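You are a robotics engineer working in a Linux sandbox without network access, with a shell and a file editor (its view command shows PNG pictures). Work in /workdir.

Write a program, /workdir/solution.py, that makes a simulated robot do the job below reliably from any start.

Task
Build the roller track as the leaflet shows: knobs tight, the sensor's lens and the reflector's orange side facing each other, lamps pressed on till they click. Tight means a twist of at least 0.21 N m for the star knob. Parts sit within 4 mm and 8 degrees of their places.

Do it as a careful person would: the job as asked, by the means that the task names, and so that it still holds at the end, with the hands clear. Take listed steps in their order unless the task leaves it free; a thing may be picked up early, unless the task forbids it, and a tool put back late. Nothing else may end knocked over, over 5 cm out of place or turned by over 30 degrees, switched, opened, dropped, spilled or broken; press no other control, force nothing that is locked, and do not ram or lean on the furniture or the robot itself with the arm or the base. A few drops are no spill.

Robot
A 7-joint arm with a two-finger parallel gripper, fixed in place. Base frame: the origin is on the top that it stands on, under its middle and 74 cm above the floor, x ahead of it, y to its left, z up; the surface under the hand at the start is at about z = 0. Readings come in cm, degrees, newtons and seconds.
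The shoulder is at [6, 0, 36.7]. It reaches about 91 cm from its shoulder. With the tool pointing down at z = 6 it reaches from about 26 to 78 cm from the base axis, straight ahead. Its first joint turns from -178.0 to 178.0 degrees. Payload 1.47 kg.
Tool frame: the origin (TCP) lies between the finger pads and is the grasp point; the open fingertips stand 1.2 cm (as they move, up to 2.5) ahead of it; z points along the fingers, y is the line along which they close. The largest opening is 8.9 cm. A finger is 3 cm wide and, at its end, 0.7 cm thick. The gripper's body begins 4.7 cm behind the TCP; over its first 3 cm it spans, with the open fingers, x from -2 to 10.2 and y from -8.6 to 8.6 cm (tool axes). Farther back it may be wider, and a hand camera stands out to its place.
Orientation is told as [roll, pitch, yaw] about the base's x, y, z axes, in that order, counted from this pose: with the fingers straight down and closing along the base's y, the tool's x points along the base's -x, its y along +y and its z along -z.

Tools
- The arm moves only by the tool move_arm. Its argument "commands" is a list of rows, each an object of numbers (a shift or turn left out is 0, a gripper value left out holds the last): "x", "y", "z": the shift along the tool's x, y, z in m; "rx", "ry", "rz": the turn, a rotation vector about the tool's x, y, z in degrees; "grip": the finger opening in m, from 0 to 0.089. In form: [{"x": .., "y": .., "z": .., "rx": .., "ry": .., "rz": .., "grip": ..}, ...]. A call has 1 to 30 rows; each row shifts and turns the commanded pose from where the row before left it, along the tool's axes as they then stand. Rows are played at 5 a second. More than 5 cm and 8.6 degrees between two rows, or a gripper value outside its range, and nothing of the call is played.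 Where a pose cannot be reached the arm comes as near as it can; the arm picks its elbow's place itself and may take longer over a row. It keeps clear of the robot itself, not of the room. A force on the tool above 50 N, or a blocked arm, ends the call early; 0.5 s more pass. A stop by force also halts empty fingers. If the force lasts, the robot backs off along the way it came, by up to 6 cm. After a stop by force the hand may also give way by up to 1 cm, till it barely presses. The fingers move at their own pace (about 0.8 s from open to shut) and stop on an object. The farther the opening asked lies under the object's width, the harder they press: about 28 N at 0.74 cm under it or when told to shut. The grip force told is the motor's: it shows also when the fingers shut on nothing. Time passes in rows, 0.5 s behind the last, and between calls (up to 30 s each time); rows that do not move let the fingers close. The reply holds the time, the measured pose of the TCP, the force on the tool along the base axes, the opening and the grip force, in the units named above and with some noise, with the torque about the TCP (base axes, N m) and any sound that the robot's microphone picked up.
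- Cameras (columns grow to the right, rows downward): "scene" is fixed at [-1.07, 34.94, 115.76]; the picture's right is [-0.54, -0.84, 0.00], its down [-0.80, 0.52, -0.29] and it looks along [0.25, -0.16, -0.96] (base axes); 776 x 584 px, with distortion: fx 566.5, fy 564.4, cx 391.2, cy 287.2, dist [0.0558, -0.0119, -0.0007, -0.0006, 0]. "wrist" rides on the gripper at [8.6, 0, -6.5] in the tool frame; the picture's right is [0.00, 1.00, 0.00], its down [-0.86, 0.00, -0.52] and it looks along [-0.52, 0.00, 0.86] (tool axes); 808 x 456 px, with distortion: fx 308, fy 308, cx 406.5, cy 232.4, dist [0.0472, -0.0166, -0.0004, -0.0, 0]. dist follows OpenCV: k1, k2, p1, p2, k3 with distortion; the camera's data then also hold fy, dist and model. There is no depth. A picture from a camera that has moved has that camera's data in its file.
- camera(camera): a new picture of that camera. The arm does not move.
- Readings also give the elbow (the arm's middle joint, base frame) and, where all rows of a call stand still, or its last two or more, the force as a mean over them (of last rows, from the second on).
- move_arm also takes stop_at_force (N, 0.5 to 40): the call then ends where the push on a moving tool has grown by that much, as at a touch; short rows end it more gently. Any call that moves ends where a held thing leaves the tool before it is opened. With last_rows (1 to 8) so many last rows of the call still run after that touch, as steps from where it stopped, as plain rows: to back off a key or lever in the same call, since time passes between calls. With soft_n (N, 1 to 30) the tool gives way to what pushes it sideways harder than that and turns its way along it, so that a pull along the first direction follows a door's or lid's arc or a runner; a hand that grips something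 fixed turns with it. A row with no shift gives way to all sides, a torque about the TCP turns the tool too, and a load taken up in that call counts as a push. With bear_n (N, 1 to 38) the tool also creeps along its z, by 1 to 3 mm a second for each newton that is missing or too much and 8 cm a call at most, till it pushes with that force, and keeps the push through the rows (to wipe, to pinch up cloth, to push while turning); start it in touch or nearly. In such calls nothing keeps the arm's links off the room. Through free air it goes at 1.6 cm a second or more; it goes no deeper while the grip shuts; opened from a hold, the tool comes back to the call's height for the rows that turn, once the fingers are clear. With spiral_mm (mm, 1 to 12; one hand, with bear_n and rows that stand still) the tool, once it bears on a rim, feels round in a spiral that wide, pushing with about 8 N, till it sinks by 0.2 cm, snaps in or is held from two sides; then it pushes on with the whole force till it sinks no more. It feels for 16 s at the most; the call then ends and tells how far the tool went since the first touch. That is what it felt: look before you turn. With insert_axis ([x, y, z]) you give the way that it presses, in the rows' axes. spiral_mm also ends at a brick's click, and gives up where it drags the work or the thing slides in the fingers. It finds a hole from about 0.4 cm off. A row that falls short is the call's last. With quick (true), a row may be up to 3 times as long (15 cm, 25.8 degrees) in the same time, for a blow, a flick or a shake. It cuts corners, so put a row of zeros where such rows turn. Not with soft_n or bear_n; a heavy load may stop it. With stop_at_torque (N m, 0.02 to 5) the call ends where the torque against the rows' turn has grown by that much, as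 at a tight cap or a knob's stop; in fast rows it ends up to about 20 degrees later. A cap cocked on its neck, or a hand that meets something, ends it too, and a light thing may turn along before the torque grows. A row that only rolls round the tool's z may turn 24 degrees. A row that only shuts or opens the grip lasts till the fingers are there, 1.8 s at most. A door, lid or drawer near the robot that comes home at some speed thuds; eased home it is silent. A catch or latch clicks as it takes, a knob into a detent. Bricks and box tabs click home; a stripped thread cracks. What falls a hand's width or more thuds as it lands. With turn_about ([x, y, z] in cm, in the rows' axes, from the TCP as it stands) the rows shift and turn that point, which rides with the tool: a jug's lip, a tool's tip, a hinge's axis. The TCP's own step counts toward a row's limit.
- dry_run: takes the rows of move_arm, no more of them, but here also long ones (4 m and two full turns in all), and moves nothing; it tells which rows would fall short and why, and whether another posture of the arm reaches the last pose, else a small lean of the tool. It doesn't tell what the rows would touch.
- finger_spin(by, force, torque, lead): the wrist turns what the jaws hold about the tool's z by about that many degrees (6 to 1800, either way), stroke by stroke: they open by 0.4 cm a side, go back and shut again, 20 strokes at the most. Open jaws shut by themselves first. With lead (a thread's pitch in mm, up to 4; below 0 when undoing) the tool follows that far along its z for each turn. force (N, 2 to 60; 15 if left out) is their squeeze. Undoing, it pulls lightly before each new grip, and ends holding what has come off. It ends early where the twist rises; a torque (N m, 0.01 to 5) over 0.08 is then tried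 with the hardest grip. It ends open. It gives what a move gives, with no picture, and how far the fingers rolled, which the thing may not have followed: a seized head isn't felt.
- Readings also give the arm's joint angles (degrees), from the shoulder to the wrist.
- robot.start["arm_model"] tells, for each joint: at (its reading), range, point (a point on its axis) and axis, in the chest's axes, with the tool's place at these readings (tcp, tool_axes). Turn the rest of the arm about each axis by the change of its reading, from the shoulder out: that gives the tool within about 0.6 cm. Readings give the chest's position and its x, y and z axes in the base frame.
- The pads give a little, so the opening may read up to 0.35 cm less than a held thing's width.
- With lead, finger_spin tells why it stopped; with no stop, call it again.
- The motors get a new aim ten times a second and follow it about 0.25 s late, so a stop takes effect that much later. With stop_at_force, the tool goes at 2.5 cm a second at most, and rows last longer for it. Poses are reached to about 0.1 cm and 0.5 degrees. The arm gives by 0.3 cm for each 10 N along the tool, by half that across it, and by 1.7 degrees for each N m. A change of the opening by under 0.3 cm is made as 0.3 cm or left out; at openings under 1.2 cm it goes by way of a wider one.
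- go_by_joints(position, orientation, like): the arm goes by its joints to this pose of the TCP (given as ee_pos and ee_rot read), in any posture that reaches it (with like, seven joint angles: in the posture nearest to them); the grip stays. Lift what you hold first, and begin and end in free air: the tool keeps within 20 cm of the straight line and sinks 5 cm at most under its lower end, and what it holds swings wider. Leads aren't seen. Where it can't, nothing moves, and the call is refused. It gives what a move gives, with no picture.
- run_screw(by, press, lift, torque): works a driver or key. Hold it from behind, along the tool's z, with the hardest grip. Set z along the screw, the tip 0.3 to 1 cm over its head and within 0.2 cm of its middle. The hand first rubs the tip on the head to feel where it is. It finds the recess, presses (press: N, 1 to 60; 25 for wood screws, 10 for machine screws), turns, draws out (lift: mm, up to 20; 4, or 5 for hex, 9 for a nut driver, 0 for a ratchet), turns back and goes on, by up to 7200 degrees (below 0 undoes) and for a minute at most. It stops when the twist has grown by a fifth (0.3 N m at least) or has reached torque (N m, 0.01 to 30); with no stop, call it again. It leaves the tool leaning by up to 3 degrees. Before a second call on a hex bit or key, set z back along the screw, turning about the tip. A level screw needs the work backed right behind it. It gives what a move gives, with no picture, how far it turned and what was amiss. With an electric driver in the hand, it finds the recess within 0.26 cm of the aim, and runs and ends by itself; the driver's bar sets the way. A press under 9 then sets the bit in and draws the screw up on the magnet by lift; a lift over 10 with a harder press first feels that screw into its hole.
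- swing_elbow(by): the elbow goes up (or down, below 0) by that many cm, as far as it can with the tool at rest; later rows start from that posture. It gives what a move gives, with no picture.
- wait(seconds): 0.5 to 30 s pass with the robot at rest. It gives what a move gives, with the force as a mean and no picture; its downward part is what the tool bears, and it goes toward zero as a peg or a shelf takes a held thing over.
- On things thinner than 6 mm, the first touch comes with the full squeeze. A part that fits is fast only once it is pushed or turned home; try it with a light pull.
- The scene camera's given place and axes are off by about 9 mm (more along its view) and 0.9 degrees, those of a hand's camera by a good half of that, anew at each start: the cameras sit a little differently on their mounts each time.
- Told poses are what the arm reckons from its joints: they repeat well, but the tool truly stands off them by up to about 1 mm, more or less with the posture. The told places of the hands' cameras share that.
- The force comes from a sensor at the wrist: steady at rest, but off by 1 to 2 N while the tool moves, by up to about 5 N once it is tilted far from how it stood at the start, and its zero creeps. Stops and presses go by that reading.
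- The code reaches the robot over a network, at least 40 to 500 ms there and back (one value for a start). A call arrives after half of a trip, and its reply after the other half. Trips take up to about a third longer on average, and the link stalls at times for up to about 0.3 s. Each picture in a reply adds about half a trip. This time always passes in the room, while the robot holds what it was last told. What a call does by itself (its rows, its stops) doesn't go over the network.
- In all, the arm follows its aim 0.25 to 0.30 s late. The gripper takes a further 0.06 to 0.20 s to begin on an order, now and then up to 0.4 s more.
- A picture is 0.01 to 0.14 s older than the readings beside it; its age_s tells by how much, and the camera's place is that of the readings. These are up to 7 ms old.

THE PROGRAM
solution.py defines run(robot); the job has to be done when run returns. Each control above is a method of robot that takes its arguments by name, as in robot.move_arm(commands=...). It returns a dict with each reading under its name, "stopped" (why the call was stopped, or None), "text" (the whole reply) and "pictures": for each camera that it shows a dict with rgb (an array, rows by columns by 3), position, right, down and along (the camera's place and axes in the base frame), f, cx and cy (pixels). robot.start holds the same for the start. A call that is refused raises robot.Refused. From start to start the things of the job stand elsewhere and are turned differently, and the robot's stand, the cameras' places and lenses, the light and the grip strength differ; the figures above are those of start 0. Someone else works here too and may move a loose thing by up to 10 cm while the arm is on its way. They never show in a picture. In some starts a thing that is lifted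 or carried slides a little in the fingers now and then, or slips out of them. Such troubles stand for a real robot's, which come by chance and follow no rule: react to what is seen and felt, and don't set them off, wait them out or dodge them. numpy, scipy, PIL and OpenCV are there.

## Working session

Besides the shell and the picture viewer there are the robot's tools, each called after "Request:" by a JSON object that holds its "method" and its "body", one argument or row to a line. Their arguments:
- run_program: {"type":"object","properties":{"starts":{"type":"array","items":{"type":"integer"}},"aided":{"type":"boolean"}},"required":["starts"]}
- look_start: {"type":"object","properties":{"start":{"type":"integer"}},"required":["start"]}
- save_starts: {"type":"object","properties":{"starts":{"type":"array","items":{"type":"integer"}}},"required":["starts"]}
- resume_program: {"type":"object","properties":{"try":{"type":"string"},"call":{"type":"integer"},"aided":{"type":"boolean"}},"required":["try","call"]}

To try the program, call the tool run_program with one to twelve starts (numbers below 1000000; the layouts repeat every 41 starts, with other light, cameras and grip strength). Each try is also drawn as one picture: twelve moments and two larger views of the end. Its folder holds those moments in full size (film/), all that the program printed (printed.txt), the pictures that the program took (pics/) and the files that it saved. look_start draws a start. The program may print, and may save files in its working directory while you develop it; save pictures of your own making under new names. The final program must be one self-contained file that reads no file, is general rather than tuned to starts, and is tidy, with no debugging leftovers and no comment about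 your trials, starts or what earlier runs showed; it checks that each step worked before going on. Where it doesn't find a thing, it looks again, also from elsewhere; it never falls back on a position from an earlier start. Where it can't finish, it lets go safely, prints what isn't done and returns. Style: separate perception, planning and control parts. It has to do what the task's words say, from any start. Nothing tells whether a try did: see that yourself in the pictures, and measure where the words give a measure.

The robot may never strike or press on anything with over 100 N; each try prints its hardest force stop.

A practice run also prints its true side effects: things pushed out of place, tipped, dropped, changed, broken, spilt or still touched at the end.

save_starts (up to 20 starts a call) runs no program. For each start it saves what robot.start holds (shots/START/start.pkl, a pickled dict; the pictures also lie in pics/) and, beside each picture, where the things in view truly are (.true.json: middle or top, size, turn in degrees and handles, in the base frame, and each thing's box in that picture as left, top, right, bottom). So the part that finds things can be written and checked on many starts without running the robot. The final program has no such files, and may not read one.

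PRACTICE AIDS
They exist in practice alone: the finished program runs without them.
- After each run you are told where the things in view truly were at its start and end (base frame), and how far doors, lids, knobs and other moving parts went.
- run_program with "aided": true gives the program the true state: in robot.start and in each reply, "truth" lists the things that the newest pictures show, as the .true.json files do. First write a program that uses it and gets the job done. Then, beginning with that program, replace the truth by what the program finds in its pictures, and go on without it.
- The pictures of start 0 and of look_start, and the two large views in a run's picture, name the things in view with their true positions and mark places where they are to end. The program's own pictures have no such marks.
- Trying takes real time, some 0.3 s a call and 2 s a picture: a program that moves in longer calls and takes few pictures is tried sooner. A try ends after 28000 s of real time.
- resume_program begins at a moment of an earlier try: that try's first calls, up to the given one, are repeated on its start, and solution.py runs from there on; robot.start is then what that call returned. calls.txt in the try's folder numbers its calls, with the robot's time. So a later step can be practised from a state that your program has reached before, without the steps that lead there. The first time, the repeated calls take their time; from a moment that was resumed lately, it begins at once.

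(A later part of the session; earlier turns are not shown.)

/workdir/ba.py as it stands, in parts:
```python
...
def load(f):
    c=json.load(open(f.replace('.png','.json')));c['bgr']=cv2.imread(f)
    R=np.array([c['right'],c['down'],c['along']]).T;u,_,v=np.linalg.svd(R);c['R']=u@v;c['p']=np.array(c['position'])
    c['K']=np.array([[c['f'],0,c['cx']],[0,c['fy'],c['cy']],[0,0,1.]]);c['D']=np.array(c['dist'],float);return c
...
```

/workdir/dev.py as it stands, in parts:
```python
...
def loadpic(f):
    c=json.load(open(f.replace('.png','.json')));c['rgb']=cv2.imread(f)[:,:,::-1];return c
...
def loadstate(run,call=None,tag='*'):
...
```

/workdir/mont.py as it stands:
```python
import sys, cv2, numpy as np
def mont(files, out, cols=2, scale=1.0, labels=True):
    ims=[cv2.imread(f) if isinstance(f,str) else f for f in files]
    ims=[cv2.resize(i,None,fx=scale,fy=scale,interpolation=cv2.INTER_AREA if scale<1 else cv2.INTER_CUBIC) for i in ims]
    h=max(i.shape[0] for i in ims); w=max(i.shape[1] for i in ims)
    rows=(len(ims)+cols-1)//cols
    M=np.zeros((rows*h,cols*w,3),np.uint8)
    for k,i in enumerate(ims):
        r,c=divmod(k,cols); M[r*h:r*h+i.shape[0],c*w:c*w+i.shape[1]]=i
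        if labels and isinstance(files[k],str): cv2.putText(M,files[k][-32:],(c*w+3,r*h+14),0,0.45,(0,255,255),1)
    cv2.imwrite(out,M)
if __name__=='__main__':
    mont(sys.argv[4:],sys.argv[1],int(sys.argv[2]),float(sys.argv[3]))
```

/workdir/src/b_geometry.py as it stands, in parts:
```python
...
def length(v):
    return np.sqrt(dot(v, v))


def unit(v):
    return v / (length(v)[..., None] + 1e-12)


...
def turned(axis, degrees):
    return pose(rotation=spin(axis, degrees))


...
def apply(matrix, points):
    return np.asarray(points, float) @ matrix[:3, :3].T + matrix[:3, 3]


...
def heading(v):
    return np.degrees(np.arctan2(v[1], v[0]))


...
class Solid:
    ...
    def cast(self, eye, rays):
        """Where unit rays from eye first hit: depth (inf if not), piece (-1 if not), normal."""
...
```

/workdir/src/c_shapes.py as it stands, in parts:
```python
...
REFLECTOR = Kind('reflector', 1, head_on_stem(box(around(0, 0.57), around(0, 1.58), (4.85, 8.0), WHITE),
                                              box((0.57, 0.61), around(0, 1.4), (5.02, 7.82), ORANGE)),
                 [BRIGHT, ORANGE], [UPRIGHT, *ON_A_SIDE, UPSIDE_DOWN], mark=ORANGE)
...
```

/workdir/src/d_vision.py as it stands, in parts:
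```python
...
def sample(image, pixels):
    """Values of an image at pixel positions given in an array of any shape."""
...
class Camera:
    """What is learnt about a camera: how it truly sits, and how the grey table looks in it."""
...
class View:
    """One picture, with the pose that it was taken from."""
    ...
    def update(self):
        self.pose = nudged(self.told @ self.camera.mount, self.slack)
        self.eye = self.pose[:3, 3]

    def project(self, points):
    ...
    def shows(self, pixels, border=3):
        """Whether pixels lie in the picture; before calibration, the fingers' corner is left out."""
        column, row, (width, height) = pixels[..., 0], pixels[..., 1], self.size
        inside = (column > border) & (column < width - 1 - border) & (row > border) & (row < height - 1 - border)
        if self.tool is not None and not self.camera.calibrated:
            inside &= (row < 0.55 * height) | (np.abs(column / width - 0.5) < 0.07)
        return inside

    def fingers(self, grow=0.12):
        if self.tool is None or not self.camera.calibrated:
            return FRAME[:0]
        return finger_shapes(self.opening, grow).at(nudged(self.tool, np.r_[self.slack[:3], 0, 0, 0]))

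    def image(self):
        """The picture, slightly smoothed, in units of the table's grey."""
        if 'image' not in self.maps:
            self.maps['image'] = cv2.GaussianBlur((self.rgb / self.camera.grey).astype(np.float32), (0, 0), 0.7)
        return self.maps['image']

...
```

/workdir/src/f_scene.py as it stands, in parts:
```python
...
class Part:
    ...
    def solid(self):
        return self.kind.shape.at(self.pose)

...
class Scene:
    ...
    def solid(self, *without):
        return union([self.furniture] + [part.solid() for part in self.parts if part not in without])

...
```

```bash
cd /workdir && cat dev.py hooks.py probes/fault.py build.py; cat v/t6.py v/t7.py v/t8.py v/lg.sh
```

```text
"""dev helpers: from dev import * gives all of src"""
import glob as _g, pickle, json, sys, os, time
for _f in sorted(_g.glob('/workdir/src/*.py')):
    exec(compile(open(_f).read(),_f,'exec'),globals())
from mont import mont
np.set_printoptions(precision=2,suppress=True,linewidth=170)
def loadpic(f):
    c=json.load(open(f.replace('.png','.json')));c['rgb']=cv2.imread(f)[:,:,::-1];return c
def draw(view,solids,im=None,s=1,gain=1.6,blockers=None,col=(0,255,0),sp=2.0):
    if im is None:
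        im=cv2.convertScaleAbs(np.ascontiguousarray(view.rgb[:,:,::-1]),alpha=gain); im=cv2.resize(im,None,fx=s,fy=s,interpolation=cv2.INTER_CUBIC)
    for so in solids:
        c=Contour(so,view,blockers,sp)
        for u in c.pixels:
            x,y=int(round((u[0]+.5)*s-.5)),int(round((u[1]+.5)*s-.5))
            im[max(y,0):y+1+(s>1),max(x,0):x+1+(s>1)]=col
    return im
def cropat(view,im,P,s,r):
    u=view.project(np.array(P,float))*s;M=np.array([[1,0,r-round(u[0])],[0,1,r-round(u[1])]],float)
    return cv2.warpAffine(im,M,(2*r,2*r))
def loadsurvey(f):
    s=pickle.load(open(f,'rb'));cam=Camera();views=[]
    for v in s['views']:
        p=dict(v['pic']);p['rgb']=cv2.imdecode(np.frombuffer(p['rgb'],np.uint8),1)
        w=View(p,cam,opening=v['opening']);w.tool=w.told@inverse(s['seat']);w.tag=v['tag'];views.append(w)
    cam.balance([w.rgb for w in views]);return cam,views
def ortho(views,F,z=0,xr=(-50,50),yr=(-75,75),res=.2):
    xs=np.arange(xr[1],xr[0],-res);ys=np.arange(yr[1],yr[0],-res)
    P=apply(F,np.stack(np.meshgrid(xs,ys,[z],indexing='ij'),-1)[:,:,0]);acc=np.zeros(P.shape);best=np.full(P.shape[:2],1e9)
    for v in views:
        u=v.project(P);d=np.linalg.norm(P-v.eye,axis=-1);ok=v.shows(u)&((u[...,1]<290)|(abs(u[...,0]-404)<110));d[~ok]=1e9
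        m=d<best;acc[m]=sample(v.image(),u)[m];best=np.minimum(best,d)
    return np.ascontiguousarray(np.clip(acc[:,:,::-1]*140,0,255).astype(np.uint8))
NS=(1,3,4,5,6,8,9,12,19,22,26,28)
def survey(n):
    d=pickle.load(open(f'/workdir/data/s{n}.pkl','rb'));cam=Camera();cam.mount,cam.grey,cam.calibrated=d['mount'],d['grey'],True;views=[]
    for w in d['views']:
        v=View(dict(rgb=cv2.imdecode(np.frombuffer(w['rgb'],np.uint8),1),right=X,down=Y,along=Z,position=X,f=w['focal'][0],fy=w['focal'][1],cx=w['middle'][0],cy=w['middle'][1],dist=w['bend']),cam,w['tool'],w['opening'])
        v.told,v.slack=w['told'],w['slack'];v.update();views.append(v)
    return d['frame'],views
def truths(n):
    out={}
    for f in _g.glob(f'/workdir/shots/{n}/pics/*.true.json'):
        for t in json.load(open(f))['things']: out[(t['name'],tuple(t['centre']))]=t
    return list(out.values())
KN={k.name:k for k in KINDS}
def loadstate(run,call=None,tag='*'):
    fs=sorted(_g.glob(f'/workdir/runs/{run}/state/*_{tag}.pkl'));f=[x for x in fs if call is None or int(os.path.basename(x)[:4])<=call][-1]
    d=pickle.load(open(f,'rb'));sc=None
    if 'frame' in d:
        sc=Scene(d['frame']);sc.furniture=Solid(*d['furniture']);sc.backdrop=Solid(*d['backdrop']);sc.rack=d['rack']
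        for a,P,s,st in d['parts']:
            p=Part(KN[a],P,s);p.step=None if st is None else STEPS[st];p.front_known=True;sc.parts.append(p)
        d['held']=None if d['held'] is None else sc.parts[d['held']];d['grip']=d['grip'] and Grip(*d['grip'])
    return d,sc
def loadviews(run,c0,c1):
    """views taken at calls c0..c1"""
    fs=sorted(_g.glob(f'/workdir/runs/{run}/state/*_look.pkl'));out=[];cam=Camera();cam.calibrated=True
    last=pickle.load(open(fs[-1],'rb'));cam.mount=last['mount'];cam.grey=last['grey']
    for i,f in enumerate(fs):
        if c0<=int(os.path.basename(f)[:4])<=c1:
            d=pickle.load(open(f,'rb'));v=View(loadpic(sorted(_g.glob(f'/workdir/runs/{run}/pics/*_wrist.png'),key=lambda n:int(os.path.basename(n).split('_')[0]))[i+2]),cam,d['view']['tool'],d['view']['opening']);v.told=d['view']['told'];v.update();v.call=d['call'];v.truth=d['truth'];out.append(v)
    return out
def savescene(sc,n):
    pickle.dump(dict(frame=sc.frame,furniture=sc.furniture.fields(),backdrop=sc.backdrop.fields(),rack=sc.rack,held=None,grip=None,parts=[(p.kind.name,p.pose,p.score,p.step and STEPS.index(p.step)) for p in sc.parts]),open(f'/workdir/v/scene{n}.pkl','wb'))
def loadscene(n):
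    d=pickle.load(open(f'/workdir/v/scene{n}.pkl','rb'));sc=Scene(d['frame']);sc.furniture=Solid(*d['furniture']);sc.backdrop=Solid(*d['backdrop']);sc.rack=d['rack']
    for a,P,s,st in d['parts']:
        p=Part(KN[a],P,s);p.step=None if st is None else STEPS[st];p.front_known=True;sc.parts.append(p)
    return sc
PAL={BLUE:(200,80,20),CYAN:(220,170,40),YELLOW:(20,190,230),ORANGE:(20,120,240),RED:(30,30,210),GREEN:(50,160,40),WOOD:(100,160,210),PAPER:(230,240,245),BLACK:(50,50,50),WHITE:(250,250,250),METAL:(170,170,170),PLAIN:(120,120,120)}
def render(solid,eye,at,size=(500,400),f=700):
    eye,at=np.array(eye,float),np.array(at,float);z=unit(at-eye);x=unit(np.cross(z,Z+1e-3*X));y=np.cross(z,x)
    u,v=np.meshgrid(np.arange(size[0])-size[0]/2,np.arange(size[1])-size[1]/2);rays=unit(u[...,None]*x+v[...,None]*y+f*z).reshape(-1,3)
    im=np.zeros((len(rays),3))
    for i in range(0,len(rays),20000):
        d,p,n=solid.cast(eye,rays[i:i+20000]);c=np.array([PAL[k] for k in solid.paint])[p]*(.65+.35*(n@unit(np.array([.3,.5,.8]))))[:,None];c[p<0]=(200,205,200);im[i:i+20000]=c
    return im.reshape(size[1],size[0],3).astype(np.uint8)
"""dev logging: exec'd after the sources. Writes log.txt and state/*.pkl in the cwd."""
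import os,pickle,time as _time,traceback as _tb
class _L: f=None;t=0;calls=0;pics=0;w=None;truth=None
def log(*a):
    if _L.f is None: _L.f=open('log.txt','w');os.makedirs('state',exist_ok=True)
    print(f'{_L.t:6.0f} #{_L.calls:<4}',*[np.round(x,2) if isinstance(x,(float,np.floating,np.ndarray)) else x for x in a],file=_L.f,flush=True)
def loc(p):
    return apply(inverse(_L.w.scene.frame),p) if _L.w and _L.w.scene else p
class Proxy:
    def __init__(s,r): s.r=r;s.start=r.start;s.Refused=r.Refused
    def __getattr__(s,n):
        def f(**k):
            try: rep=getattr(s.r,n)(**k)
            except s.r.Refused as e: log('   REFUSED',n,str(e)[:60],_L.w and _L.w.arm.joints.round(),np.round(k.get('like',0)),np.round(k.get('position',0)));raise
            _L.calls+=1;_L.t=rep.get('t',_L.t)
            if n=='camera': _L.truth=rep.get('truth')
            if 'ee_pos' in rep:
                tx=rep['text'];h=re.findall(r'heard[^|\n]*',tx)
                if rep['stopped'] or h or n=='finger_spin' or 'bear_n' in k:
                    log('     ',n,{a:b for a,b in k.items() if a not in('commands','like','position','orientation','insert_axis')},loc(np.array(rep['ee_pos'])),'w',rep['width'],'F',rep['wrist_force'],str(rep['stopped'])[:90],h,re.findall(r'fingers rolled[^|]*\| strokes[^|]*',tx), tx[-200:].replace('\n',' ') if 'bear_n' in k else '')
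            return rep
        return f
def _wrap(cls,name,before=None,after=None):
    o=getattr(cls,name)
    def f(self,*a,**k):
        if before: before(self,*a,**k)
        t=_time.process_time();r=o(self,*a,**k)
        if after: after(self,r,_time.process_time()-t,*a,**k)
        return r
    setattr(cls,name,f)
def dumpstate(tag,view=None):
    w=_L.w;sc=w.scene
    d=dict(tag=tag,call=_L.calls,mount=w.arm.camera.mount,grey=w.arm.camera.grey,seat=w.arm.seat,joints=w.arm.joints,opening=w.arm.opening,truth=_L.truth,fixed=[STEPS.index(s) for s in w.fixed])
    if view: d['view']=dict(told=view.told,tool=view.tool,opening=view.opening,focal=view.focal,middle=view.middle,bend=view.bend)
    if sc: d.update(frame=sc.frame,furniture=sc.furniture.fields(),backdrop=sc.backdrop.fields(),rack=sc.rack,parts=[(p.kind.name,p.pose,p.score,p.step and STEPS.index(p.step)) for p in sc.parts],
        held=sc.parts.index(w.held) if w.held in sc.parts else None,grip=w.grip and tuple(w.grip),failures=w.planner.failures)
    pickle.dump(d,open(f'state/{_L.calls:04d}_{tag}.pkl','wb'))
def _lean(T): return int(round(angle_between(T[:3,2],-Z)))
def _mv(m): return 'None' if not m else f'SHOVE top={m.on_top} {m.part.kind.name} at {np.round(loc(m.part.middle()),1)} by {np.round(m.place[:3,3]-m.part.pose[:3,3],1)} lean {_lean(m.pick.tool)} cost {m.pick.cost:.1f}' if isinstance(m,Shove) else f"{m.part.kind.name} at {np.round(loc(m.part.middle()),1)} -> {m.step.name if m.step else np.round(loc(m.drop.place[:3,3]),0)} lean {_lean(m.pick.tool) if m.pick else '-'},{_lean(m.drop.tool)} cost {m.grip.cost:.1f},{m.pick.cost if m.pick else 0:.1f},{m.drop.cost:.1f} op {m.pick.opening if m.pick else 0:.1f},{m.drop.opening:.1f} ways {len(m.pick.loaded) if m.pick else 0}"
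def _terr(kind,P):
    c=[np.array(t['centre']) for t in (_L.truth or []) if kind.name.split()[-1] in t['name']] if isinstance(_L.truth,list) else []
    d=min((apply(P,kind.middle)-x for x in c),key=np.linalg.norm,default=None)
    return '' if d is None or np.linalg.norm(d)>3 else f'err {np.round(d,2)}'
_wrap(Worker,'__init__',after=lambda s,r,t,*a:setattr(_L,'w',s))
_wrap(Arm,'look',after=lambda s,r,t:dumpstate('look',r))
_wrap(Job,'advance',before=lambda s,st:(log('ADVANCE',st.name),dumpstate('advance')))
_wrap(Job,'recover',before=lambda s,e:(log('SETBACK',str(e),[(p.kind.name,np.round(loc(p.middle()),1)) for p in e.doubtful]),dumpstate('setback')))
_wrap(Job,'survey',before=lambda s:log('SURVEY'))
_wrap(Worker,'look_again',before=lambda s,parts,spot,*a,**k:log(' look_again',[p.kind.name for p in parts],loc(spot)))
_wrap(Worker,'approach',before=lambda s,m:log(' MOVE',_mv(m)))
_wrap(Worker,'grasp',after=lambda s,r,t,m:log('  grasped w',s.arm.opening))
_wrap(Worker,'set_down',before=lambda s:log(' set_down'))
_wrap(Worker,'lower',after=lambda s,r,t,tool:log('  lowered, above',r))
_wrap(Planner,'next_move',after=lambda s,r,t,st:(t>5 or not r) and log(' planned',bool(r),'cpu',t))
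_wrap(Scene,'search',before=lambda s,*a,**k:setattr(s,'_old',list(s.parts)),after=lambda s,r,t,v,*a,**k:log('  search',len(v),'views cpu',t,[(p.kind.name,np.round(loc(p.middle()),1).tolist(),round(float(p.pose[2,2]),2),round(float(p.score),2))+(() if p.front_known else ('front?',)) for p in s.parts if p not in s._old],'MISSING' if any(map(s.missing,KINDS)) else '',[k.name for k in KINDS if s.missing(k)]))
_wrap(Scene,'displaced',after=lambda s,r,t,v:r and log('  DISPLACED',[p.step.name for p in r]))
def _rf(s,r,t,p,v):
    if sys._getframe(2).f_code.co_name in('approach','leave','grasp') or r[1]<.3: log('  refit',sys._getframe(2).f_code.co_name,p.kind.name,'score',r[1],'moved',np.array(apart(p.pose@pose(p.kind.middle),r[0]@pose(p.kind.middle))),_terr(p.kind,r[0]))
_wrap(Scene,'refitted',after=_rf)
def _hp(s,r,t,p,g,v):
    d=difference(pose(),inverse(r[0])@g.tool);pt=apply(inverse(r[0]),g.point)-apply(inverse(g.tool),g.point)
    log('  held score',r[1],'shift',pt,'turn',np.degrees(d[3:]),_terr(p.kind,v.tool@inverse(r[0])))
_wrap(Scene,'held_pose',after=_hp)
_wrap(Scene,'frame_near',after=lambda s,r,t,st,v,h:log('  frame',(r@st.place)[:3,3]-(s.frame@st.place)[:3,3],np.degrees(difference(s.frame,r)[3:])))
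_run=run
def run(robot):
    np.set_printoptions(precision=2,suppress=True,linewidth=250)
    log('start')
    try: _run(Proxy(robot))
    except Exception: log(_tb.format_exc());raise
    log('END frame',_L.w.scene.frame[:3,3],heading(_L.w.scene.frame[:3,0]))

_START=int(os.getcwd().rsplit('start',1)[1]) if 'start' in os.getcwd() else -1
# (kind, which carry of that kind into the track, share of the way)
_F=list({8:[(STEEL_ROLLER,3,0.85)],10:[(KNOB,1,0.8)],11:[(BRAKE_ROLLER,1,0.5)],13:[(RAIL,1,0.6)],14:[(RED_LAMP,0,0.9)],15:[(SENSOR,0,0.5)],
    17:[(GREEN_LAMP,0,0.4)],18:[(REFLECTOR,0,0.85)]}.get(_START,[]))
_CAP=2700
_C=collections.Counter();_dl=Worker.deliver
def _deliver(s,move):
    kind=move.part.kind
    for f in list(_F):
        if move.step and f[0] is kind and _C[kind]==f[1]:
            _F.remove(f);room=Room(s.scene.obstacles(s.held));load=apply(inverse(s.grip.tool),kind.points[::3])
            way=room.route(s.arm.joints,move.drop.loaded_joints,s.arm.opening,load)
            if way:
                line=np.concatenate([np.linspace(a,b,30) for a,b in zip([s.arm.joints]+way,way)]);d=np.r_[0,np.cumsum(length(np.diff(limbs(line)[2],axis=0)))]
                with contextlib.suppress(Setback): s.travel(line[np.searchsorted(d,f[2]*d[-1])])
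            log('  FAULT injected',kind.name,loc(s.arm.tool[:3,3]))
            s.arm.grip(s.grip.width+2);s.arm.robot.wait(seconds=1);s.arm.grip(0);s.check_hold()
    _C[kind]+=bool(move.step)
    return _dl(s,move)
Worker.deliver=_deliver
_adv=Job.advance
def _advance(s,st):
    if _L.t>_CAP: log('CAP');s.surveys=99;return
    return _adv(s,st)
Job.advance=_advance
import glob,sys
s=''.join(open(f).read() for f in sorted(glob.glob('/workdir/src/*.py')))
if 'dev' in sys.argv: s+='\nimport sys\n'+open('/workdir/hooks.py').read()+''.join(open(f).read() for f in sys.argv[2:])
open('/workdir/solution.py','w').write(s)
from dev import *
def go(run,c0,c1,kind,spot,drop=True):
    d,sc=loadstate(run,c1,'look');vs=loadviews(run,c0,c1)
    old=[p for p in sc.parts if p.kind is kind and p.step is None and length(p.middle()-apply(sc.frame,spot))<2]
    for p in old:p.verified=True
    t=time.time();ok=sc.find_anew(old or [Part(kind,pose(apply(sc.frame,spot)+20*Z),0)],vs,apply(sc.frame,spot))
    p=sc.parts[-1];print(run,len(vs),ok,p.kind.name,p.middle(),p.pose[:3,2],round(p.score,2),p.front_known,round(time.time()-t),[q.step.name for q in sc.displaced(vs)])
    st=next(s for s in STEPS if s.kind is kind)
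    t=time.time();m=Planner(sc).put_aside(p)
    import plan;print('   ',m and plan.show(m,time.time()-t) if 0 else m and (m.grip.cost,m.pick.cost,m.drop.cost,m.grip.width))
sys.path.insert(0,'/workdir/v')
go('033_start19',372,386,KNOB,(5,13.2,2))
go('033_start21',615,629,GREEN_LAMP,(10.7,3,2))
go('033_start23',671,684,REFLECTOR,(-5.9,-32.35,1.6))
go('033_start16',279,293,END_STOP,(0,-8.75,2))
from dev import *
ims=[]
for run,c0,c1 in (('034_start10',730,746),('034_start14',714,730),('034_start17',680,696)):
    d,sc=loadstate(run,c0,'look');vs=loadviews(run,c0,c1)
    p=next(p for p in sc.parts if p.kind is REFLECTOR);sc.prepare(vs,p);kind=p.kind
    front = (kind.paints == kind.mark) & (kind.normals[:, 0] > 0.9)
    for v in vs:
        out=[]
        for o in (p.pose,p.pose@turned(2,180)):
            pts=apply(o,kind.points[front]);w,l=v.testimony(pts,kind.mark);fr=ramp(unit(v.eye-pts)@o[:3,0],.1,.5)
            out+=[w.mean(),l.mean(),fr.mean()]
        print(run,v.call,np.array(out),length(v.eye-p.middle()).round(),sc.exposure(p,v).round(2))
        im=cv2.resize(np.ascontiguousarray(v.rgb[:,:,::-1]),None,fx=3,fy=3,interpolation=cv2.INTER_CUBIC)
        ims.append(cropat(v,im,p.middle(),3,130))
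cv2.imwrite('v/a.png',np.vstack([np.hstack(ims[i:i+5]) for i in (0,5,10)]))
from dev import *
run,c0,c1=sys.argv[1],int(sys.argv[2]),int(sys.argv[3]);spot=np.array(eval(sys.argv[4]),float);R=int(sys.argv[5]) if len(sys.argv)>5 else 210
d,sc=loadstate(run,c1,'look');vs=loadviews(run,c0,c1)
for t in vs[0].truth:
    q=apply(inverse(sc.frame),np.array(t['centre']))
    if length(q-spot)<20: print(t['name'],q,{k:v for k,v in t.items() if k not in('name','centre','box','boxes')})
ims=[]
for v in vs:
    im=cv2.convertScaleAbs(cv2.resize(np.ascontiguousarray(v.rgb[:,:,::-1]),None,fx=1.5,fy=1.5,interpolation=cv2.INTER_CUBIC),alpha=1.3)
    ims.append(cropat(v,im,apply(sc.frame,spot),1.5,R))
while len(ims)%3: ims.append(ims[0]*0)
cv2.imwrite('v/a.png',np.vstack([np.hstack(ims[i:i+3]) for i in range(0,len(ims),3)]))
# usage: lg.sh run_start [from-pattern] ; compact log
f=/workdir/runs/$1/log.txt
awk -v p="${2:-start}" '$0~p{f=1} f' $f | grep -v "held score\|  frame \|stop_at_force': 7" | sed 's/stopped in row/row/; s/the force on the tool changed by as much as was asked; the commanded[a-z ]*//' | cut -c1-${W:-200}
```

```bash
cd /workdir && cat > v/t9.py <<'E'
from dev import *
import glob
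rows=[]
for run in sorted(os.listdir('runs')):
    if int(run[:3])<27 or not os.path.isdir(f'runs/{run}/state'): continue
    fs=sorted(glob.glob(f'runs/{run}/state/*_look.pkl'))
    if not fs: continue
    pics=sorted(glob.glob(f'runs/{run}/pics/*_wrist.png'),key=lambda n:int(os.path.basename(n).split('_')[0]))
    last=pickle.load(open(fs[-1],'rb'));cam=Camera();cam.calibrated=True;cam.mount=last['mount'];cam.grey=last['grey']
    n=collections.Counter()
    for i,f in enumerate(fs):
        d=pickle.load(open(f,'rb'))
        if 'frame' not in d or not isinstance(d['truth'],list): continue
        ps=[(j,p) for j,p in enumerate(d['parts']) if p[0]=='reflector' and d['held']!=j]
        ts=[t for t in d['truth'] if 'reflector' in t['name']]
        if not ps or not ts: continue
        P=ps[0][1][1];t=ts[0]
        if length(apply(P,REFLECTOR.middle)-np.array(t['centre']))>0.5: continue
        eye=d['view']['told'][:3,3]
        if length(eye-P[:3,3])>45: continue
        fr=unit(eye-apply(P,(0,0,6.4)))@P[:3,0]
        if abs(fr)<.25: continue
        key=(ps[0][1][3] is not None,fr>0)
        if n[key]>=3: continue
        if i+2>=len(pics): continue
        v=View(loadpic(pics[i+2]),cam,d['view']['tool'],d['view']['opening']);v.told=d['view']['told'];v.update()
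        Q=P if fr>0 else P@turned(2,180)
        pts=apply(Q,[(0.6,y,z) for y in np.linspace(-.9,.9,5) for z in np.linspace(5.5,7.3,5)]);u=v.project(pts)
        if not v.shows(u).all(): continue
        _,sc=loadstate(run,d['call'],'look');so=sc.solid(*[p for p in sc.parts if p.kind is REFLECTOR])+v.fingers()
        if (so.cast(v.eye,unit(pts-v.eye))[0]<length(pts-v.eye)).any(): continue
        n[key]+=1
        c=np.median(sample(v.image(),u),0);h,s,val=cv2.cvtColor(c[None,None].astype(np.float32),cv2.COLOR_RGB2HSV)[0,0];s=s*val/(val+.04)
        print(run,d['call'],'track' if key[0] else 'loose','front' if fr>0 else 'back ',f'{abs(fr):.2f} hue {h:.0f} sat {s:.2f} val {val:.2f}',t.get('turn'),round(heading(P[:3,0])))
E
./py v/t9.py > v/t9.txt; grep -c . v/t9.txt; grep "track" v/t9.txt; echo; grep loose v/t9.txt | awk '{print $1,$4,$7,$9,$11}' | sort -k2,2 -k4,4n | awk '{printf "%s | ", $0; if (NR%4==0) print ""}'
```

```text
267
027_start0 577 track back  0.37 hue 39 sat 0.07 val 0.94 None 179
027_start0 579 track back  0.38 hue 36 sat 0.08 val 0.93 None 179
027_start0 581 track back  0.45 hue 32 sat 0.08 val 0.93 None 179
027_start0 618 track front 0.52 hue 32 sat 0.92 val 1.04 None 179
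027_start0 632 track front 0.70 hue 28 sat 0.93 val 1.01 None 179
027_start3 549 track back  0.40 hue 37 sat 0.08 val 1.00 None -180
027_start3 551 track back  0.44 hue 35 sat 0.08 val 0.90 None -180
027_start3 553 track back  0.51 hue 35 sat 0.09 val 0.88 None -180
027_start3 606 track front 0.51 hue 32 sat 0.92 val 1.02 None -180
027_start3 609 track front 0.41 hue 31 sat 0.91 val 0.80 None -180
027_start3 620 track front 0.68 hue 29 sat 0.93 val 0.90 None -180
027_start9 582 track back  0.37 hue 30 sat 0.08 val 0.92 None 179
027_start9 584 track back  0.40 hue 32 sat 0.07 val 0.95 None 179
027_start9 586 track back  0.46 hue 26 sat 0.07 val 1.01 None 179
027_start9 622 track front 0.52 hue 31 sat 0.92 val 0.95 None 179
027_start9 624 track front 0.32 hue 31 sat 0.91 val 0.69 None 179
027_start9 636 track front 0.73 hue 26 sat 0.93 val 0.87 None 179
031_start1 624 track back  0.36 hue 35 sat 0.09 val 0.93 None 180
031_start1 626 track back  0.40 hue 36 sat 0.09 val 0.88 None 180
031_start1 628 track back  0.47 hue 34 sat 0.09 val 0.98 None 180
031_start1 661 track front 0.52 hue 32 sat 0.92 val 0.90 None 180
031_start1 663 track front 0.33 hue 31 sat 0.90 val 0.70 None 180
031_start1 675 track front 0.74 hue 26 sat 0.91 val 0.86 None 180
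031_start12 614 track back  0.38 hue 32 sat 0.09 val 1.02 None -179
031_start12 616 track back  0.41 hue 31 sat 0.08 val 1.02 None -179
031_start12 618 track back  0.47 hue 32 sat 0.09 val 0.96 None -179
031_start12 649 track front 0.51 hue 32 sat 0.94 val 1.05 None -179
031_start12 660 track front 0.71 hue 26 sat 0.93 val 0.90 None -179
031_start4 615 track back  0.37 hue 37 sat 0.08 val 0.93 None 134
031_start4 617 track back  0.40 hue 35 sat 0.08 val 0.94 None 134
031_start4 619 track back  0.46 hue 36 sat 0.08 val 1.01 None 134
031_start4 652 track front 0.52 hue 32 sat 0.93 val 0.99 None 134
031_start4 654 track front 0.39 hue 29 sat 0.91 val 0.72 None 134
031_start4 666 track front 0.77 hue 25 sat 0.92 val 0.94 None 134
031_start6 619 track back  0.37 hue 39 sat 0.07 val 0.88 None -180
031_start6 621 track back  0.41 hue 41 sat 0.07 val 0.87 None -180
031_start6 623 track back  0.46 hue 40 sat 0.08 val 1.01 None -180
031_start6 654 track front 0.52 hue 32 sat 0.93 val 0.95 None -180
031_start6 657 track front 0.25 hue 40 sat 0.93 val 1.18 None -180
031_start6 665 track front 0.71 hue 26 sat 0.93 val 0.96 None -180
032_start2 1000 track back  0.38 hue 34 sat 0.08 val 0.96 None -180
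032_start2 1002 track back  0.41 hue 33 sat 0.09 val 0.89 None -180
032_start2 1004 track back  0.47 hue 35 sat 0.09 val 0.96 None -180
032_start2 1035 track front 0.51 hue 32 sat 0.93 val 0.87 None -180
032_start2 1037 track front 0.32 hue 31 sat 0.91 val 0.64 None -180
032_start2 1049 track front 0.74 hue 26 sat 0.93 val 0.85 None -180
032_start22 869 track back  0.39 hue 33 sat 0.07 val 0.89 None 179
032_start22 871 track back  0.43 hue 34 sat 0.07 val 0.92 None 179
032_start22 873 track back  0.50 hue 34 sat 0.08 val 0.91 None 179
032_start22 905 track front 0.51 hue 32 sat 0.93 val 0.87 None 179
032_start22 908 track front 0.40 hue 29 sat 0.92 val 0.71 None 179
032_start22 918 track front 0.68 hue 28 sat 0.93 val 0.85 None 179
032_start7 611 track back  0.36 hue 37 sat 0.08 val 0.99 None 180
032_start7 613 track back  0.40 hue 39 sat 0.08 val 0.90 None 180
032_start7 615 track back  0.46 hue 38 sat 0.09 val 0.98 None 180
032_start7 646 track front 0.52 hue 31 sat 0.93 val 0.91 None 180
032_start7 648 track front 0.32 hue 30 sat 0.91 val 0.67 None 180
032_start7 660 track front 0.74 hue 26 sat 0.92 val 0.87 None 180
033_start16 946 track back  0.37 hue 41 sat 0.07 val 0.92 None -180
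033_start16 948 track back  0.41 hue 39 sat 0.07 val 0.95 None -180
033_start16 950 track back  0.47 hue 39 sat 0.08 val 1.01 None -180
033_start16 981 track front 0.52 hue 33 sat 0.93 val 0.94 None -180
033_start16 983 track front 0.32 hue 32 sat 0.91 val 0.71 None -180
033_start16 994 track front 0.67 hue 29 sat 0.93 val 0.90 None -180
033_start21 621 track back  0.38 hue 37 sat 0.09 val 0.95 None 180
033_start21 629 track front 0.63 hue 27 sat 0.91 val 0.93 None 180
033_start24 559 track back  0.38 hue 30 sat 0.08 val 0.93 None -179
033_start24 561 track back  0.41 hue 31 sat 0.08 val 0.95 None -179
033_start24 563 track back  0.47 hue 31 sat 0.08 val 0.95 None -179
033_start24 593 track front 0.51 hue 32 sat 0.93 val 0.98 None -179
033_start24 595 track front 0.33 hue 31 sat 0.91 val 0.76 None -179
033_start24 606 track front 0.67 hue 29 sat 0.92 val 0.97 None -179
033_start27 620 track back  0.38 hue 40 sat 0.08 val 0.96 None -179
033_start27 622 track back  0.42 hue 39 sat 0.09 val 1.02 None -179
033_start27 624 track back  0.47 hue 39 sat 0.10 val 0.98 None -179
033_start27 656 track front 0.51 hue 32 sat 0.93 val 0.97 None -179
033_start27 658 track front 0.32 hue 31 sat 0.92 val 0.74 None -179
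033_start27 670 track front 0.74 hue 27 sat 0.93 val 0.88 None -179
033_start5 795 track back  0.38 hue 31 sat 0.08 val 0.92 None -180
033_start5 797 track back  0.41 hue 28 sat 0.08 val 0.93 None -180
033_start5 799 track back  0.46 hue 31 sat 0.09 val 0.93 None -180
033_start5 829 track front 0.52 hue 31 sat 0.92 val 1.04 None -180
033_start5 843 track front 0.71 hue 28 sat 0.92 val 0.93 None -180
034_start10 699 track back  0.37 hue 37 sat 0.08 val 0.95 None 180
034_start10 701 track back  0.41 hue 40 sat 0.08 val 0.92 None 180
034_start10 703 track back  0.47 hue 37 sat 0.09 val 0.91 None 180
034_start10 733 track front 0.52 hue 32 sat 0.93 val 0.88 None 180
034_start10 735 track front 0.32 hue 34 sat 0.92 val 0.74 None 180
034_start10 742 track front 0.45 hue 28 sat 0.84 val 0.81 None 180
034_start11 788 track back  0.37 hue 37 sat 0.11 val 1.03 None -180
034_start11 790 track back  0.41 hue 35 sat 0.11 val 0.95 None -180
034_start11 792 track back  0.47 hue 34 sat 0.12 val 1.01 None -180
034_start11 823 track front 0.51 hue 33 sat 0.93 val 0.92 None -180
034_start11 825 track front 0.33 hue 36 sat 0.92 val 0.94 None -180
034_start11 832 track front 0.44 hue 30 sat 0.87 val 0.92 None -180
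034_start14 634 track back  0.38 hue 33 sat 0.07 val 0.95 None -180
034_start14 636 track back  0.42 hue 32 sat 0.07 val 0.99 None -180
034_start14 638 track back  0.48 hue 32 sat 0.08 val 1.03 None -180
034_start14 717 track front 0.51 hue 32 sat 0.93 val 0.97 None -180
034_start14 719 track front 0.32 hue 35 sat 0.92 val 0.89 None -180
034_start14 726 track front 0.44 hue 31 sat 0.87 val 0.77 None -180
034_start15 746 track back  0.33 hue 40 sat 0.13 val 1.00 None -180
034_start15 802 track front 0.90 hue 25 sat 0.92 val 0.87 None -180
034_start15 811 track front 0.90 hue 26 sat 0.88 val 0.90 None -180
034_start15 815 track front 0.75 hue 25 sat 0.92 val 0.84 None -180
034_start15 839 track back  0.34 hue 32 sat 0.08 val 0.84 None -180
034_start15 841 track back  0.38 hue 30 sat 0.08 val 0.95 None -180
034_start17 647 track back  0.38 hue 31 sat 0.07 val 0.92 None -180
034_start17 649 track back  0.41 hue 30 sat 0.08 val 0.91 None -180
034_start17 651 track back  0.47 hue 30 sat 0.08 val 0.96 None -180
034_start17 683 track front 0.51 hue 32 sat 0.94 val 1.01 None -180
034_start17 685 track front 0.32 hue 34 sat 0.92 val 0.77 None -180
034_start17 692 track front 0.44 hue 32 sat 0.92 val 0.90 None -180

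031_start6 back 132 0.01 0.75 | 032_start7 back 123 0.01 0.64 | 030_start6 back 36 0.02 0.76 | 031_start28 back 19 0.02 0.67 | 
031_start6 back 146 0.02 0.74 | 031_start6 back 58 0.02 0.77 | 032_start7 back 131 0.02 0.58 | 032_start7 back 144 0.02 0.67 | 
033_start19 back 187 0.02 0.61 | 031_start4 back 37 0.03 0.93 | 031_start4 back 40 0.03 1.02 | 033_start19 back 190 0.03 0.55 | 
033_start19 back 195 0.03 0.61 | 034_start14 back 203 0.03 0.59 | 029_start27 back 35 0.04 0.74 | 030_start27 back 34 0.04 0.75 | 
033_start27 back 51 0.04 0.72 | 033_start27 back 56 0.04 0.61 | 033_start27 back 72 0.04 0.63 | 034_start11 back 45 0.04 0.72 | 
034_start11 back 45 0.04 0.89 | 034_start14 back 200 0.04 0.58 | 034_start18 back 26 0.04 1.50 | 027_start9 back 29 0.05 0.78 | 
033_start16 back 34 0.05 0.73 | 027_start9 back 21 0.06 0.81 | 027_start9 back 24 0.06 0.68 | 029_start25 back 40 0.06 0.63 | 
033_start23 back 41 0.06 0.69 | 034_start10 back 37 0.06 0.94 | 034_start10 back 38 0.06 0.96 | 034_start10 back 42 0.06 0.89 | 
027_start0 back 26 0.07 0.66 | 027_start3 back 31 0.07 0.70 | 031_start12 back 36 0.07 0.69 | 031_start12 back 43 0.07 0.74 | 
031_start12 back 47 0.07 0.58 | 031_start4 back 32 0.07 0.97 | 029_start23 back 29 0.08 0.63 | 034_start14 back 32 0.08 0.89 | 
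033_start23 back 39 0.09 0.67 | 032_start2 back 34 0.10 0.76 | 033_start23 back 39 0.10 0.63 | 033_start5 back 33 0.10 0.76 | 
033_start16 back 36 0.11 0.74 | 033_start16 back 36 0.11 0.88 | 033_start24 back 30 0.11 1.05 | 034_start13 back 27 0.11 0.99 | 
034_start15 back 205 0.11 0.59 | 034_start15 back 208 0.11 0.58 | 027_start3 back 31 0.12 0.68 | 033_start24 back 31 0.12 0.99 | 
034_start11 back 35 0.12 0.91 | 027_start1 back 27 0.13 0.97 | 031_start1 back 29 0.13 0.90 | 031_start1 back 32 0.13 0.98 | 
033_start24 back 29 0.13 1.12 | 027_start0 back 25 0.14 0.71 | 027_start3 back 31 0.14 0.62 | 031_start1 back 29 0.14 0.97 | 
032_start2 back 34 0.14 0.76 | 032_start22 back 31 0.14 1.10 | 033_start5 back 31 0.14 0.97 | 032_start2 back 33 0.15 0.78 | 
033_start21 back 28 0.15 1.06 | 033_start5 back 32 0.15 0.85 | 034_start13 back 30 0.15 0.78 | 034_start15 back 204 0.15 0.50 | 
034_start18 back 30 0.15 0.80 | 028_start21 back 30 0.16 0.96 | 033_start21 back 29 0.16 0.98 | 034_start18 back 32 0.16 0.82 | 
033_start21 back 31 0.17 0.80 | 032_start22 back 33 0.18 1.07 | 027_start0 back 26 0.19 0.71 | 028_start21 back 32 0.19 0.74 | 
028_start21 back 32 0.19 0.80 | 032_start22 back 33 0.19 0.93 | 034_start17 back 28 0.20 0.64 | 034_start17 back 29 0.21 0.68 | 
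034_start17 back 30 0.28 0.87 | 034_start17 front 28 0.06 0.78 | 034_start14 front 33 0.07 0.85 | 034_start17 front 32 0.28 0.94 | 
033_start21 front 18 0.42 0.61 | 034_start10 front 16 0.44 0.69 | 034_start10 front 17 0.47 0.59 | 031_start1 front 22 0.53 0.57 | 
032_start7 front 24 0.57 0.80 | 032_start7 front 24 0.58 0.74 | 034_start11 front 21 0.59 0.58 | 028_start11 front 22 0.60 0.57 | 
032_start2 front 22 0.62 0.80 | 033_start26 front 25 0.63 0.89 | 029_start25 front 26 0.65 0.78 | 033_start23 front 22 0.69 0.60 | 
033_start23 front 23 0.70 0.64 | 033_start23 front 23 0.70 0.65 | 029_start29 front 21 0.71 0.50 | 029_start23 front 24 0.72 0.69 | 
034_start14 front 26 0.72 1.00 | 027_start9 front 29 0.73 0.80 | 033_start16 front 21 0.73 0.72 | 033_start16 front 24 0.74 0.64 | 
027_start9 front 24 0.75 0.66 | 029_start29 front 23 0.75 0.53 | 031_start1 front 24 0.75 0.45 | 032_start2 front 33 0.75 0.82 | 
034_start10 front 24 0.76 0.60 | 027_start9 front 25 0.77 0.59 | 028_start21 front 27 0.77 0.69 | 033_start19 front 25 0.77 0.88 | 
033_start19 front 25 0.77 0.90 | 032_start22 front 22 0.78 0.60 | 033_start21 front 27 0.78 0.70 | 034_start18 front 26 0.78 0.81 | 
034_start18 front 26 0.78 0.84 | 031_start1 front 22 0.79 0.51 | 031_start6 front 23 0.79 0.66 | 033_start27 front 25 0.79 0.83 | 
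028_start11 front 22 0.80 0.55 | 034_start11 front 23 0.80 0.56 | 034_start18 front 26 0.80 0.76 | 031_start12 front 26 0.81 1.11 | 
034_start14 front 29 0.81 0.90 | 028_start11 front 26 0.82 0.65 | 028_start21 front 26 0.83 0.63 | 028_start21 front 26 0.83 0.68 | 
031_start12 front 23 0.83 0.84 | 031_start6 front 25 0.83 0.70 | 032_start2 front 26 0.83 0.72 | 033_start21 front 26 0.83 0.69 | 
034_start11 front 26 0.83 0.63 | 034_start15 front 28 0.84 1.12 | 034_start8 front 27 0.84 0.90 | 033_start19 front 29 0.85 0.92 | 
033_start26 front 27 0.85 1.00 | 031_start6 front 26 0.86 0.73 | 029_start27 front 26 0.87 0.71 | 030_start27 front 26 0.87 0.73 | 
033_start27 front 26 0.87 0.71 | 033_start26 front 26 0.88 0.96 | 034_start17 front 25 0.88 0.80 | 027_start3 front 29 0.89 0.95 | 
034_start15 front 28 0.89 1.05 | 034_start15 front 29 0.89 1.04 | 027_start0 front 25 0.90 0.76 | 027_start3 front 29 0.90 1.01 | 
031_start28 front 27 0.90 0.80 | 031_start28 front 27 0.90 0.85 | 027_start3 front 28 0.91 0.94 | 031_start28 front 28 0.91 0.81 | 
027_start0 front 29 0.92 1.08 | 027_start0 front 30 0.92 1.15 | 
```

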